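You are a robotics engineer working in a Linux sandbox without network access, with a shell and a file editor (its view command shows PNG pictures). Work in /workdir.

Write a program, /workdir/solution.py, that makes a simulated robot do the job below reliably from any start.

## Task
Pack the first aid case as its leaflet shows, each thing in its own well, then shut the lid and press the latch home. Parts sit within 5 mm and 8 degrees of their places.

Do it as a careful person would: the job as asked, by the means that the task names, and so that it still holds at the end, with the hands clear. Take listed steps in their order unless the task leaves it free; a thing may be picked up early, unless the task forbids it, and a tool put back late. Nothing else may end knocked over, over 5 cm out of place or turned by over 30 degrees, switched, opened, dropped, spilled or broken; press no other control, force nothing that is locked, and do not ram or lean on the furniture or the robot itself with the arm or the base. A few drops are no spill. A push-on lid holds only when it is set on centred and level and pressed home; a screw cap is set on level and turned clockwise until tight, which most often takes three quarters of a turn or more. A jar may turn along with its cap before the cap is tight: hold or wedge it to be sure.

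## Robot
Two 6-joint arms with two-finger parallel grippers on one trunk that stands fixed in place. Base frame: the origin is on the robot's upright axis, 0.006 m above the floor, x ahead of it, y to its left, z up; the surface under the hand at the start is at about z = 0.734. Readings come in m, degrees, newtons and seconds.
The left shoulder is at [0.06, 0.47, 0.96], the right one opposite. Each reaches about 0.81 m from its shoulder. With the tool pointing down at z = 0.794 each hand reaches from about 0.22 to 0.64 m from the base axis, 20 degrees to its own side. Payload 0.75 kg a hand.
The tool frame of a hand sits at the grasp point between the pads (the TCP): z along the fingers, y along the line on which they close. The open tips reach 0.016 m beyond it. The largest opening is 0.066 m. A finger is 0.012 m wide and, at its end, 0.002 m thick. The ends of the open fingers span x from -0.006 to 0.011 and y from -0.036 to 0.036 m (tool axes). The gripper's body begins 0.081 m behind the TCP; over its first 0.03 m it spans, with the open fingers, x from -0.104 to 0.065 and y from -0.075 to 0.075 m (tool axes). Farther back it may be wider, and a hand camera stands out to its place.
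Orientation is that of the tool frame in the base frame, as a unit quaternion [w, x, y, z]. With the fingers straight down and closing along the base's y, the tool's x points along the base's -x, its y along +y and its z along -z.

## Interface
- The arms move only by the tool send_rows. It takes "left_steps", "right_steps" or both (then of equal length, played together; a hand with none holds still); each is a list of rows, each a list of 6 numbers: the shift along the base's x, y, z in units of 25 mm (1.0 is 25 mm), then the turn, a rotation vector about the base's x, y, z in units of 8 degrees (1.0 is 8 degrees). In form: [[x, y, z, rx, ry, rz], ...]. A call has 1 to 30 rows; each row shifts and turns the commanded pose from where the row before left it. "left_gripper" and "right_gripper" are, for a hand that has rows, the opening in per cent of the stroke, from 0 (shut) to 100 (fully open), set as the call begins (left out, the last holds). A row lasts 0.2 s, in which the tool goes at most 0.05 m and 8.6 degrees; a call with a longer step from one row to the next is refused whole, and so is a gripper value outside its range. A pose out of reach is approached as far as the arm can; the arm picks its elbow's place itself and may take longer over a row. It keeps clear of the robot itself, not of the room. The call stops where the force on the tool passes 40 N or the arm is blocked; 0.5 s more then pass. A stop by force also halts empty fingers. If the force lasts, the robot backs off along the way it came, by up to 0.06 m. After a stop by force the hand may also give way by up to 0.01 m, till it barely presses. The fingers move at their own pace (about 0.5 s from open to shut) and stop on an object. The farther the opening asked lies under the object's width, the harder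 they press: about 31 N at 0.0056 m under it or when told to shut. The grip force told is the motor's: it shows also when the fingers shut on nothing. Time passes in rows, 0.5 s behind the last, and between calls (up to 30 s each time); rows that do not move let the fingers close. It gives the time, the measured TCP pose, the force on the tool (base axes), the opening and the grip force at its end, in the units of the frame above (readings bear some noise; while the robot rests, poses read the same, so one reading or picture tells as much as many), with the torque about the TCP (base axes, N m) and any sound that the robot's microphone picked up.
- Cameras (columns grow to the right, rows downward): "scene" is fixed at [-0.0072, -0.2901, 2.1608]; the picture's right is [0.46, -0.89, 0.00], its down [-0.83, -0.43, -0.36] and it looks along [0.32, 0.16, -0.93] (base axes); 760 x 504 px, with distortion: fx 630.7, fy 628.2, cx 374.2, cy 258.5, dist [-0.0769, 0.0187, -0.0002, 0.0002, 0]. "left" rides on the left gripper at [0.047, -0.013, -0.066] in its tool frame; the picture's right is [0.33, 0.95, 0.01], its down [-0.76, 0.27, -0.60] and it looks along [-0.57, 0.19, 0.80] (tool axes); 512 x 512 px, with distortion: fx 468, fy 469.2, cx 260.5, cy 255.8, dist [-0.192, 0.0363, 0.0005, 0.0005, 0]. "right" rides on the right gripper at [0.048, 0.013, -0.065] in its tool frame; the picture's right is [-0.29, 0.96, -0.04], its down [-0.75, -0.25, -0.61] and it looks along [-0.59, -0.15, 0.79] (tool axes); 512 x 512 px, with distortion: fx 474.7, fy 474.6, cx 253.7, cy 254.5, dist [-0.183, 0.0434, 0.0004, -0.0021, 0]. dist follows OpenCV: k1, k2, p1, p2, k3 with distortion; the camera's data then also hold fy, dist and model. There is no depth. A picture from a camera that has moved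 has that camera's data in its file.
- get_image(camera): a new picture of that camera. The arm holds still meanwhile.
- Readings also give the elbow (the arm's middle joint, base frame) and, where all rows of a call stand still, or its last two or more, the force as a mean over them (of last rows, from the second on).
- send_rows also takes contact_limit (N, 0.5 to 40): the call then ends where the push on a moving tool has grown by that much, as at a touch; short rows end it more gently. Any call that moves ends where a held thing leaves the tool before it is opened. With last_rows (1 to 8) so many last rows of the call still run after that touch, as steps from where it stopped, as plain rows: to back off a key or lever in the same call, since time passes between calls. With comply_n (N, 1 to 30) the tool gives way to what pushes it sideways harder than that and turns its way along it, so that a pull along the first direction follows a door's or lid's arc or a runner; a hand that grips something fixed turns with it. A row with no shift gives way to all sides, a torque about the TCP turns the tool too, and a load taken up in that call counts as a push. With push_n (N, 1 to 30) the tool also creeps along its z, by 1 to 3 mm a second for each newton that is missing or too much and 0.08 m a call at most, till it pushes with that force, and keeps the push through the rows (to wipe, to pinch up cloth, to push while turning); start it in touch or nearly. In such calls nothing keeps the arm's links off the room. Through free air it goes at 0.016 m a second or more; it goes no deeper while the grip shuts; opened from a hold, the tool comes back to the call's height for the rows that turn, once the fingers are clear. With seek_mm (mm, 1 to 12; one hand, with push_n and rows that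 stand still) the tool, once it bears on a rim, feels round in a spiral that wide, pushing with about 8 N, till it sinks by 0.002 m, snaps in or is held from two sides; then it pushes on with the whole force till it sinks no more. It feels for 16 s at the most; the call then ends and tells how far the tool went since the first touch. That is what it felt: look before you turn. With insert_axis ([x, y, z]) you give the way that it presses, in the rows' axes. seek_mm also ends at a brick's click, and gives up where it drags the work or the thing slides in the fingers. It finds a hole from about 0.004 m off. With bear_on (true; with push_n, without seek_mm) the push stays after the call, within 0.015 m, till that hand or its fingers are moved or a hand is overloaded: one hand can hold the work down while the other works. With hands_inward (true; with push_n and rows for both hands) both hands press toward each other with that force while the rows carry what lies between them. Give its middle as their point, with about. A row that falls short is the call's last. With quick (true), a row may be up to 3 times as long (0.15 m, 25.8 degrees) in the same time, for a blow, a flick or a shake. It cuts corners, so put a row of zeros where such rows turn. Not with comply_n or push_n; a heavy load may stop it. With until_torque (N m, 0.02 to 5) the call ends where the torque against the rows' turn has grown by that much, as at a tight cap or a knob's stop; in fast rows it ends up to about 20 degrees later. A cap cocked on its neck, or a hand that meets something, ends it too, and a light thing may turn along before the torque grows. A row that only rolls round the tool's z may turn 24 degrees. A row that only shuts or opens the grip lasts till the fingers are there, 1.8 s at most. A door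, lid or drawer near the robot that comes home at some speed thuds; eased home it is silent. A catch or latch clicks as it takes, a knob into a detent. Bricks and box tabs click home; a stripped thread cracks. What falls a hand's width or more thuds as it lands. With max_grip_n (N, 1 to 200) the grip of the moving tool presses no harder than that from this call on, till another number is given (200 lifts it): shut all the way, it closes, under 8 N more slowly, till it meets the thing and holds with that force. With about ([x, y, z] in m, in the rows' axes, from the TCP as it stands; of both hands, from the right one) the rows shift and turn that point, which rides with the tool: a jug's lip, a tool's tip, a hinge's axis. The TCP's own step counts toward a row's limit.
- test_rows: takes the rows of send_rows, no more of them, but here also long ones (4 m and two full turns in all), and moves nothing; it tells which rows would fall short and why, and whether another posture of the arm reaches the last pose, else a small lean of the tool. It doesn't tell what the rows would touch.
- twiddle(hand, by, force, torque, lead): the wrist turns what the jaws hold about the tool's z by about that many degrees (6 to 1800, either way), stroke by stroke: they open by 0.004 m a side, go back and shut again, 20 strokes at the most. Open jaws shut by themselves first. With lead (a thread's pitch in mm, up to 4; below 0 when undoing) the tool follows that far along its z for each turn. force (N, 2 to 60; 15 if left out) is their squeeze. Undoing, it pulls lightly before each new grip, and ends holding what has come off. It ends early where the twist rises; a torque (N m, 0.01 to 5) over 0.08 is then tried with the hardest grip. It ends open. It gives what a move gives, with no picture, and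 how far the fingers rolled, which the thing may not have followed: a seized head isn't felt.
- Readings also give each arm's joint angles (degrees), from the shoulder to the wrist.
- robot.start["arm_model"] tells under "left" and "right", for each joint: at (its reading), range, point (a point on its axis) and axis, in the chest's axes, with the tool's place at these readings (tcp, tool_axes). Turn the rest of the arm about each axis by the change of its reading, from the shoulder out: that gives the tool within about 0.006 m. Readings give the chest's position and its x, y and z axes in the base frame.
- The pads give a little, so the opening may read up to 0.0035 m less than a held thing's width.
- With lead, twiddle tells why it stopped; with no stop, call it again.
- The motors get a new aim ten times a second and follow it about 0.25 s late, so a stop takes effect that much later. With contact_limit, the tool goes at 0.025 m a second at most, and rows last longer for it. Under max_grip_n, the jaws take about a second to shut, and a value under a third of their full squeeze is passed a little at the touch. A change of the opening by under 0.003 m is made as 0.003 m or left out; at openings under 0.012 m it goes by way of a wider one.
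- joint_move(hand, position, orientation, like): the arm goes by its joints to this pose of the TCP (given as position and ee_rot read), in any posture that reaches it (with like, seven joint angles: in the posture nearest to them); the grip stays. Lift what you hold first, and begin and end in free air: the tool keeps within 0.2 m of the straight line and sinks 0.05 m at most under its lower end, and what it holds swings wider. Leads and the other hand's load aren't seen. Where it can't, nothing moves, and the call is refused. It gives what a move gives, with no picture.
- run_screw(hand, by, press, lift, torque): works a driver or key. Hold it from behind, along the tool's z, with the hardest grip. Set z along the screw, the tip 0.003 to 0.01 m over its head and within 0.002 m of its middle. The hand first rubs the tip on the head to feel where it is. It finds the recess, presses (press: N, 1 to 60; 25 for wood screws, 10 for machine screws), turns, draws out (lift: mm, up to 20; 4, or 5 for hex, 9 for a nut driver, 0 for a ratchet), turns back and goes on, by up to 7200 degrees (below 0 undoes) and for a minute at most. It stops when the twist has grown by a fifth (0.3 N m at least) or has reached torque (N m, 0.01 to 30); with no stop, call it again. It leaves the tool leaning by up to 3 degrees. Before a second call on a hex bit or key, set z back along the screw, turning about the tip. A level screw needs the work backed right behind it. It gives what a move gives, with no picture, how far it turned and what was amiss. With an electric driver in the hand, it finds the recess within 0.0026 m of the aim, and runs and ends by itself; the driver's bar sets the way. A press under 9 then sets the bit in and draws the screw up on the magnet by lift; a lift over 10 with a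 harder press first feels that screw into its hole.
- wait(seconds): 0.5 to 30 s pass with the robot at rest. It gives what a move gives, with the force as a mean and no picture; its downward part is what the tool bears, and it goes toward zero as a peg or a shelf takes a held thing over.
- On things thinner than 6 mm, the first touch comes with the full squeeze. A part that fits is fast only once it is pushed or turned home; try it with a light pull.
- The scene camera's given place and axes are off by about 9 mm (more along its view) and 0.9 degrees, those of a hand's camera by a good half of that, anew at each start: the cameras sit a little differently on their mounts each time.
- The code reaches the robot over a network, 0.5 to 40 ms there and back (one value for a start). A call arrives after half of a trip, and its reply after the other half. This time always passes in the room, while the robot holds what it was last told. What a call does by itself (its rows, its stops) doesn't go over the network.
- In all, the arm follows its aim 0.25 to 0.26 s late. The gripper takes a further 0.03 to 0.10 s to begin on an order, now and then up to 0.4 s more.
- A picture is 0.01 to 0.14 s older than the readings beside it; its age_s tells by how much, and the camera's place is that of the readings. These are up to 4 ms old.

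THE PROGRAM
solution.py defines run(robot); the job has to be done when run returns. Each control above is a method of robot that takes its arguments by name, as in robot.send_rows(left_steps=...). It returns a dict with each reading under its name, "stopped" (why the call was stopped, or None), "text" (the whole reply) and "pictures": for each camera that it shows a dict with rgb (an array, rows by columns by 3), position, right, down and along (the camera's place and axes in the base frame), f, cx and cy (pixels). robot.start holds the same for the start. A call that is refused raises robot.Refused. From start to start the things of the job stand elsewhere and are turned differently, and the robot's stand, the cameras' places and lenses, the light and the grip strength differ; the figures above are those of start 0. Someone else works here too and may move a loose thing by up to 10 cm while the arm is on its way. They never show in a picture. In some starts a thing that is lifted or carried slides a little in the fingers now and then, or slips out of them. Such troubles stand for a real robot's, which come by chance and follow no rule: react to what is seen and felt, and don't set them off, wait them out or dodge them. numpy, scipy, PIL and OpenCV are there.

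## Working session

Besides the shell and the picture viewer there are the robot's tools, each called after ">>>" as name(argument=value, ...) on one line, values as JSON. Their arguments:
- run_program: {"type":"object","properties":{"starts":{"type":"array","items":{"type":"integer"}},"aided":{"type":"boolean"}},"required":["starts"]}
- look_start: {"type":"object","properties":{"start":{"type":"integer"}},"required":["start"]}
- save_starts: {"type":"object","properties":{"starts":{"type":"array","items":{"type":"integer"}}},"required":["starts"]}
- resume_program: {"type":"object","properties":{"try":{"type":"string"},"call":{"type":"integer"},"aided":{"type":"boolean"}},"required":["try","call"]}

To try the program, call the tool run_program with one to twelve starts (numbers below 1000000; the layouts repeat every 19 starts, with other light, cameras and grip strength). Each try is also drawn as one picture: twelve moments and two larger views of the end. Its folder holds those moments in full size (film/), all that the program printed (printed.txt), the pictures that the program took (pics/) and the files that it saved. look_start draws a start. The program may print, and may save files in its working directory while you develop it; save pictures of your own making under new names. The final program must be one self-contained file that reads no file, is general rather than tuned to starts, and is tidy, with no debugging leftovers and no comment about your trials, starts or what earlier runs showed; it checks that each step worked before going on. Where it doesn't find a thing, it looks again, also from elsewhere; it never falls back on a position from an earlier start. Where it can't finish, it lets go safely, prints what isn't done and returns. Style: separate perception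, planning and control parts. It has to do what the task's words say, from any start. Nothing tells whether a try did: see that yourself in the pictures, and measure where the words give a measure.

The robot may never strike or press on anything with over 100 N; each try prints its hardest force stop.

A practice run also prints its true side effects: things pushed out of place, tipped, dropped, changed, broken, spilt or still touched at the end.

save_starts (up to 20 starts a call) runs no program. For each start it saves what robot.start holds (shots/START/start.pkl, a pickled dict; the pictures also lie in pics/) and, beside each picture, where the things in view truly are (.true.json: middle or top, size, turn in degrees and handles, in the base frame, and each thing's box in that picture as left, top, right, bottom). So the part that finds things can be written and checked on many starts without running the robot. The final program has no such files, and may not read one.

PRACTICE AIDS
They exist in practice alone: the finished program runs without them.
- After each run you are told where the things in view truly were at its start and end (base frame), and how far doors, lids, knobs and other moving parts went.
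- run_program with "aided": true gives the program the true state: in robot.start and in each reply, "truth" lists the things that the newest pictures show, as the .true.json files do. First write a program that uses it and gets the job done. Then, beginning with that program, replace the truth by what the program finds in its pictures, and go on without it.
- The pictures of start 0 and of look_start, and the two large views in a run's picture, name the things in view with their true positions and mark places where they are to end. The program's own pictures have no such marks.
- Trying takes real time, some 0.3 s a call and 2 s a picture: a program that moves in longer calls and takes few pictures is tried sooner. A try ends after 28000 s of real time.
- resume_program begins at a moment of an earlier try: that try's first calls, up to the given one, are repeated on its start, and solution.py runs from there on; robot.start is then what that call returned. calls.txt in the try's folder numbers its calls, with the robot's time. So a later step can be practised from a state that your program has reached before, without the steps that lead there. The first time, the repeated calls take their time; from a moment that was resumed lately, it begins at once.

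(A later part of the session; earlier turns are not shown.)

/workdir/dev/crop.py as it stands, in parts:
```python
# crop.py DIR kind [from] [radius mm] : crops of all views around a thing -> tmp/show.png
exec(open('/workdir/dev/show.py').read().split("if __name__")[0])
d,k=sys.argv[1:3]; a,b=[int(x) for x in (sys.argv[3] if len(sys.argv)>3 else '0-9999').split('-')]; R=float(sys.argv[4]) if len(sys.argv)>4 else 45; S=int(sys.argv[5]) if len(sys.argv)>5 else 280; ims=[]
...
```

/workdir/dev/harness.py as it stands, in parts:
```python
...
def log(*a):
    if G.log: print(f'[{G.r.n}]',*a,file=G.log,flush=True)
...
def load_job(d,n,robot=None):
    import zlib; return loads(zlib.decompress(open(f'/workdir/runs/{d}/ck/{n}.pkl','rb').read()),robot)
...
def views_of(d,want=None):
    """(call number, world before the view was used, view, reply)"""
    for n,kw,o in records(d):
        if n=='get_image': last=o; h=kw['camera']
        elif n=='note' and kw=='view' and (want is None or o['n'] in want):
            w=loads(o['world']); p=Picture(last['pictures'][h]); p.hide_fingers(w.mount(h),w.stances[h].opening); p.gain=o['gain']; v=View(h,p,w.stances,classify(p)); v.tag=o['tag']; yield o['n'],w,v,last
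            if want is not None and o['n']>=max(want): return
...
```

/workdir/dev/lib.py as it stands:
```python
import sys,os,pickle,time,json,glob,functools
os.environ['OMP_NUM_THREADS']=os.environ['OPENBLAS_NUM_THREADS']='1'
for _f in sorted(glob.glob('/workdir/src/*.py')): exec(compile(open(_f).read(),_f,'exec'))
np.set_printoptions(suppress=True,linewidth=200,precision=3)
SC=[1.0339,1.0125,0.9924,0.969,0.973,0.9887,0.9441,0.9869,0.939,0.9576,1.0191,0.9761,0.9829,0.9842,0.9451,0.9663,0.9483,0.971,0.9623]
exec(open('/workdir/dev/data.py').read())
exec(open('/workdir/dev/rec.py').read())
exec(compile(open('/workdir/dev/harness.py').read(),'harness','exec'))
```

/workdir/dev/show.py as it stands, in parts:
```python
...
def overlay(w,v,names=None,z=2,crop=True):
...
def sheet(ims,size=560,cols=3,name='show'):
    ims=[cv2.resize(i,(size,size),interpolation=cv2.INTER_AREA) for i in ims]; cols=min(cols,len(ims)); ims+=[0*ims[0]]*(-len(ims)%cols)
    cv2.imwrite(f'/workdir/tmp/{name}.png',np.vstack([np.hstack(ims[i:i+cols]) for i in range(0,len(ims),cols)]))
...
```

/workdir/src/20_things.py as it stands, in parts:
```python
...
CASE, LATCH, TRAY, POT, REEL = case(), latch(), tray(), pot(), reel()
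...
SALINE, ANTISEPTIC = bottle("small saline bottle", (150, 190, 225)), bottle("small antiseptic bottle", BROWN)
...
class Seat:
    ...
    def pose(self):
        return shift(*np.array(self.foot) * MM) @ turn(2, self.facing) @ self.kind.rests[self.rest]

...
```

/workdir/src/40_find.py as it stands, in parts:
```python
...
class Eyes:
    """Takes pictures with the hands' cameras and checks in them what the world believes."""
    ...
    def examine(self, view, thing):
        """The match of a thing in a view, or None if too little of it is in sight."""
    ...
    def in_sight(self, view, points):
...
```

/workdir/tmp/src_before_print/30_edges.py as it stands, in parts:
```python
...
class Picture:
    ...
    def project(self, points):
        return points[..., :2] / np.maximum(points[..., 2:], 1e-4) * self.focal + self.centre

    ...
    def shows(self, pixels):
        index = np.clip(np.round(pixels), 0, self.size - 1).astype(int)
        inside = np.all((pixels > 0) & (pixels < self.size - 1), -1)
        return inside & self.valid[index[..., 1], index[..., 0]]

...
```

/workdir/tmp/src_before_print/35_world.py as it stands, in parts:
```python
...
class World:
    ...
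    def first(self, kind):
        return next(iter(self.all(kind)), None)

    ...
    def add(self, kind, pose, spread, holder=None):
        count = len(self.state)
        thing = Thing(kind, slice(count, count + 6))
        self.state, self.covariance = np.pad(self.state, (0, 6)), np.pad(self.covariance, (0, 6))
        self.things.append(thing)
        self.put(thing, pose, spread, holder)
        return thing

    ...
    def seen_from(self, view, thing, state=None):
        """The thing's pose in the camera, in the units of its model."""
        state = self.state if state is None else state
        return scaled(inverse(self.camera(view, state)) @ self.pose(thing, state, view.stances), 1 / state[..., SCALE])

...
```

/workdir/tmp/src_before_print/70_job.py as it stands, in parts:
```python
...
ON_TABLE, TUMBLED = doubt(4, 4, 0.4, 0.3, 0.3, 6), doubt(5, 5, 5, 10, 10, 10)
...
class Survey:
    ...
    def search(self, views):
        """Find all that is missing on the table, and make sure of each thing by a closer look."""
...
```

View /workdir/tmp/show.png

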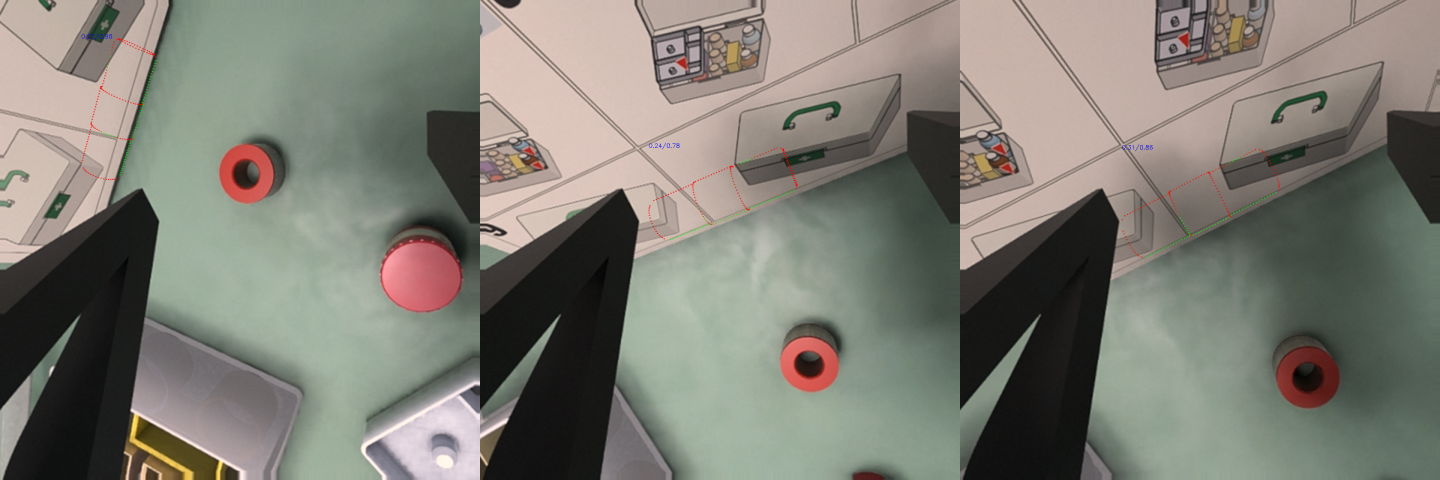

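```bash
cd /workdir && cat > tmp/t.py <<'E'
exec(open('dev/lib.py').read())
import glob,re
A={}
for f in sorted(glob.glob('runs/048_*/log.txt')+glob.glob('runs/060_*/log.txt')):
    on=False
    for l in open(f):
        if 'PIC' in l: on='make_sure' in l or 'straddle' in l; ms='make_sure' in l
        m=re.search(r'(\w+) sc ([\d.]+) col ([\d.]+) sh ([\d.]+)',l)
        if m and on and ms and float(m[4])>.6 and m[1]!='case': A.setdefault(f[14:18],[]).append(f'{l.split()[0]}{m[1]}{m[2]}/{m[3]}')
for k in A: print(k,' '.join(A[k][:14]))
E
python3 tmp/t.py; awk '/PIC/{printf "%s%s%s ",$1,$3,$NF} /SETBACK/{printf "SETBACK "} /MOVE/{exit}' runs/060_start3812/log.txt; echo; grep -n "def in_sight" -A12 src/40_find.py; grep -n "class Pattern" -A42 src/40_find.py; grep -n "def solids" -A16 src/35_world.py
```

```text
3811 [70]yello0.28/0.95
3813 [61]yello0.24/0.49
3815 [62]long0.27/0.96 [64]long0.24/0.78
3816 [54]purpl0.28/0.95
[7]lbegin [10]lcalibrate [12]lcalibrate [14]lcalibrate [17]lcalibrate [19]lcalibrate [22]rcalibrate [25]rcalibrate [27]rcalibrate [30]rcalibrate [32]rcalibrate [35]lsweep [38]rsweep [41]lsweep [44]rsweep [46]rsweep [49]lsweep [52]rsweep [54]rsweep [57]rmake_sure [59]rmake_sure [61]rmake_sure [63]rmake_sure [65]rmake_sure [68]lmake_sure [70]lmake_sure [72]lmake_sure [75]rsweep [78]lsweep [81]rsweep [84]lsweep [87]rsweep [90]rsweep [93]rsweep [96]rsweep [98]rsweep [100]rsweep [102]rsweep [105]rsweep [108]lsweep [110]lsweep [113]rsweep [116]rsweep [118]rsweep [121]lsweep [125]rsweep [128]rsweep [131]llook_around [133]llook_around [136]rlook_around [139]rlook_around [141]rsweep [143]rsweep [147]lsweep [149]lsweep [153]rsweep [156]rsweep [159]rsweep [162]lsweep [165]rsweep [167]rsweep [170]llook_around [172]llook_around [175]rlook_around [177]rlook_around [179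]rsweep [181]rsweep [185]lsweep [189]rsweep [193]lsweep [196]rsweep [198]rsweep [201]lsweep [204]rsweep [206]rsweep SETBACK [209]rsweep [212]lsweep [215]rsweep [219]lsweep [223]rsweep [226]rsweep [229]rsweep [232]lsweep [235]rsweep [237]rsweep [239]rmake_sure 
204:    def in_sight(self, view, points):
205-        camera, world = self.world.camera(view), self.world
206-        local = carry(inverse(camera), points) / world.scale
207-        solids = world.solids(camera, (), view.stances)
208-        solids += [(shape, scaled(inverse(camera) @ pose, 1 / world.scale)) for shape, pose in world.covers()]
209-        clear = trace(solids, local / np.maximum(local[:, 2:], 1e-3), Z)[0] > local[:, 2] - 0.01
210-        return clear & view.picture.shows(view.picture.project(local)) & (local[:, 2] < 0.85)
211-
212-
213-class Finder:
214-    """Looks for the table, the leaflet and the things in views, without knowing where they are."""
215-
216-    def __init__(self, world, eyes):
43:class Pattern:
44-    """Points on a shape with their colours, and points just around it that should lack them."""
45-
46-    def __init__(self, kind, random):
47-        shape, rows = kind.shape, []
48-        for way in unit(random.normal(size=(150, 3)) + 2.5 * Z * (kind in (CASE, TRAY))):
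49-            eye = shape.middle + way
50-            rays = shape.middle + random.uniform(-1, 1, (30, 3)) * shape.half - eye
51-            depth, normal, colour = shape.cast(eye, rays)
52-            rows.append(np.c_[eye + depth[:, None] * rays, normal, colour][np.isfinite(depth)])
53-        rows = np.vstack(rows)
54-        colours = palette_odds(chroma(rows[:, 6:])).argmax(1)
55-        share = np.bincount(colours)[colours] ** -0.7
56-        picks = random.choice(len(rows), 200 if kind is CASE else 90, False, share / share.sum())
57-        self.points, self.normals, self.colours = rows[picks, :3], rows[picks, 3:6], colours[picks]
58-        ways = unit(random.normal(size=(600, 3)))
59-        height = shape.skin[:500] @ ways.T
60-        outermost = (height > height.max(0) - 1.5 * MM) * random.uniform(size=height.shape)
61-        picks = np.flatnonzero(outermost.any(1))[:90]
62-        self.ways = ways[outermost[picks].argmax(1)]
63-        self.halo, self.contrast = shape.skin[picks] + 5 * MM * self.ways, 0.1 if kind is CASE else 0.6
64-        self.own = {IS_GREEN} if kind is LATCH else set(self.colours)
65-
66-    def score(self, view, camera, poses, scale, on_white=False):
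67-        """How well a picture bears out each of the poses; on a white ground only the coloured parts tell."""
68-        poses = scaled(inverse(camera) @ poses, 1 / scale).astype(np.float32)
69-        towards = unit(inverse(poses)[:, :3, 3])
70-        u, v = view.cells(carry(poses, self.points.astype(np.float32)))
71-        facing, agreement = np.maximum(towards @ self.normals.T, 0), view.classes[v, u, self.colours]
72-        telling = np.maximum(agreement, view.classes[v, u, IN_VIEW]).clip(255 if on_white else 80)
73-        facing *= (self.colours != IS_WHITE) | (not on_white)
74-        inside = (facing * agreement).sum(1) / ((facing * telling).sum(1) + 1e-9)
75-        u, v = view.cells(carry(poses, self.halo.astype(np.float32)))
76-        grazing = np.exp(-(towards @ self.ways.T / 0.3) ** 2)
77-        outside = np.max([view.classes[v, u, colour] for colour in self.own], 0) / 255
78-        return inside - self.contrast * (grazing * outside).sum(1) / (grazing.sum(1) + 1e-9)
79-
80-
81-def detail(image, seen):
82-    """The part of an image that is seen, without its grain and its shading."""
83-    fine, coarse = (cv2.GaussianBlur(image * seen, (0, 0), size) / (cv2.GaussianBlur(seen, (0, 0), size) + 1e-6) for size in (1.5, 4))
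84-    return (fine - coarse) * seen
85-
168:    def solids(self, camera, without=(), stances=None):
169-        """All that can hide a thing from a camera, as shapes with poses in it, in model units."""
170-        stances = stances or self.stances
171-        placed = [(thing.kind.shape, self.pose(thing, None, stances)) for thing in self.things if thing not in without]
172-        placed += [(hand_shape(stances[hand].opening, self.scale), self.tool(hand, None, stances)) for hand in HANDS]
173-        placed += [] if self.first(LATCH) else self.covers()[1:]
174-        return [(shape, scaled(inverse(camera) @ pose, 1 / self.scale)) for shape, pose in placed]
175-
176-    def add(self, kind, pose, spread, holder=None):
177-        count = len(self.state)
178-        thing = Thing(kind, slice(count, count + 6))
179-        self.state, self.covariance = np.pad(self.state, (0, 6)), np.pad(self.covariance, (0, 6))
180-        self.things.append(thing)
181-        self.put(thing, pose, spread, holder)
182-        return thing
183-
184-    @contextmanager
```

```bash
cd /workdir && cat > tmp/t2.py <<'E'
__name__='x'
exec(open('dev/show.py').read())
ns=sorted(int(f[:-4]) for f in os.listdir('runs/060_start3812/ck')); W=load_job('060_start3812',ns[1]).world; P=W.pose(W.first(ANTISEPTIC)); ims=[]; out=[]
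for n,w,v,o in views_of('060_start3812'):
    if n>ns[1]: break
    if not w.first(CASE): continue
    E=Eyes(None,w); w.things=[t for t in w.things if t.kind is not ANTISEPTIC]; sight=E.in_sight(v,(P[:3,3]*[1,1,0]+(w.table+.015)*Z)[None])[0]
    t=w.add(ANTISEPTIC,P,ON_TABLE); m=E.examine(v,t); p=v.picture.project(w.seen_from(v,t)[:3,3])
    if v.picture.shows(p):
        out.append(f'{n}:{sight:.0f}'+(f':{m.score:.2f}/{m.colour:.2f}/{m.share:.2f}' if m else ''))
        if m and m.share>.3: im=cv2.resize(overlay(w,v,['anti'],2),(200,200)); cv2.putText(im,str(n),(3,14),0,.5,(0,0,255)); ims.append(im)
print(*out); sheet(ims[:21],200,7)
E
python3 tmp/t2.py
```

```text
10:0:0.41/0.60/0.98 14:0:0.35/0.58/0.66 17:0:0.42/0.58/1.00 19:0:0.37/0.52/0.85 27:0:0.36/0.63/0.70 30:0:0.39/0.67/1.00 46:0:0.34/0.60/1.00 52:0:0.33/0.39/1.00 54:0:0.32/0.35/1.00 63:0:0.24/0.60/0.68 87:0:0.16/0.48/0.70 90:0:0.37/0.63/1.00 93:0:0.13/0.42/0.94 96:0:0.37/0.70/0.97 98:0:0.31/0.34/1.00 110:0:0.43/0.63/0.80 113:0:0.29/0.52/1.00 116:0:0.14/0.33/0.84 118:0:0.26/0.42/1.00 125:0:0.32/0.49/1.00 128:0:0.42/0.71/0.99 153:1:0.48/0.43/0.77 170:0:0.30/0.67/0.66 175:0:0.33/0.73/0.94 181:1:0.44/0.46/1.00 185:0:0.34/0.24/0.36 196:1:0.32/0.44/1.00 204:0:0.36/0.64/0.61 206:0:0.15/0.41/1.00 219:1:0.53/0.37/0.59 223:1:0.35/0.46/1.00 226:0:0.39/0.62/0.80 229:1:0.42/0.43/0.97 239:0:0.37/0.76/0.99
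```

View /workdir/tmp/show.png

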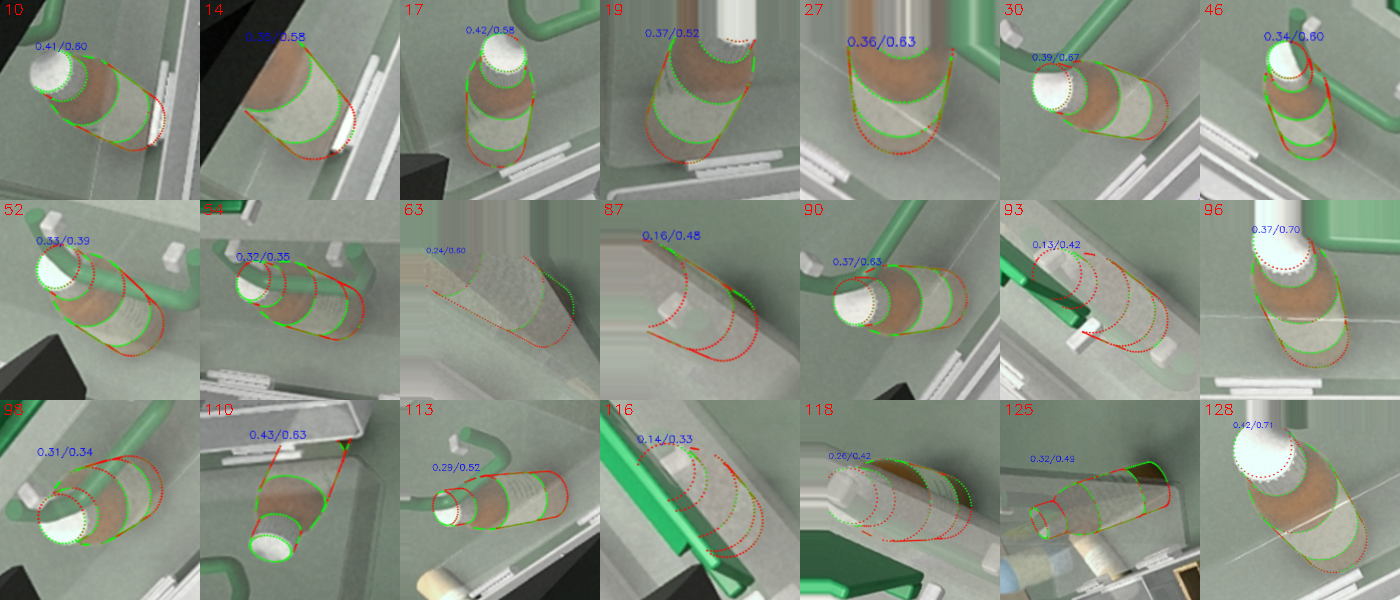

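```bash
cd /workdir && ls src dev && wc -l src/*.py && awk 'length>130 {print FILENAME": "FNR}' src/*.py
```

```text
dev:
__pycache__
armfit.py
ba.py
base0.py
crop.py
data.py
endcheck.py
exp_common.py
faces.py
faces2.py
harness.py
kin0.py
lastpics.py
lg.sh
lib.py
mock.py
odd.py
rec.py
show.py
stub.sh
stubs.sh
sub.py
t_case.py
t_centre.py
t_close.py
t_cls.py
t_covers.py
t_find.py
t_holds.py
t_hue.py
t_lower.py
t_mock.py
t_plan.py
t_print.py
t_servo.py
t_state.py
t_stuck.py
t_true.py
t_tumble.py
t_wit.py
t_wit2.py
tr.py

src:
00_geometry.py
10_shape.py
15_robot.py
20_things.py
30_edges.py
35_world.py
40_find.py
50_plan.py
55_tasks.py
57_closing.py
60_control.py
70_job.py
80_close.py
90_run.py
    85 src/00_geometry.py
   174 src/10_shape.py
   104 src/15_robot.py
   280 src/20_things.py
   210 src/30_edges.py
   284 src/35_world.py
   421 src/40_find.py
   243 src/50_plan.py
   453 src/55_tasks.py
   118 src/57_closing.py
   145 src/60_control.py
   525 src/70_job.py
    91 src/80_close.py
    81 src/90_run.py
  3214 total
src/40_find.py: 83
```

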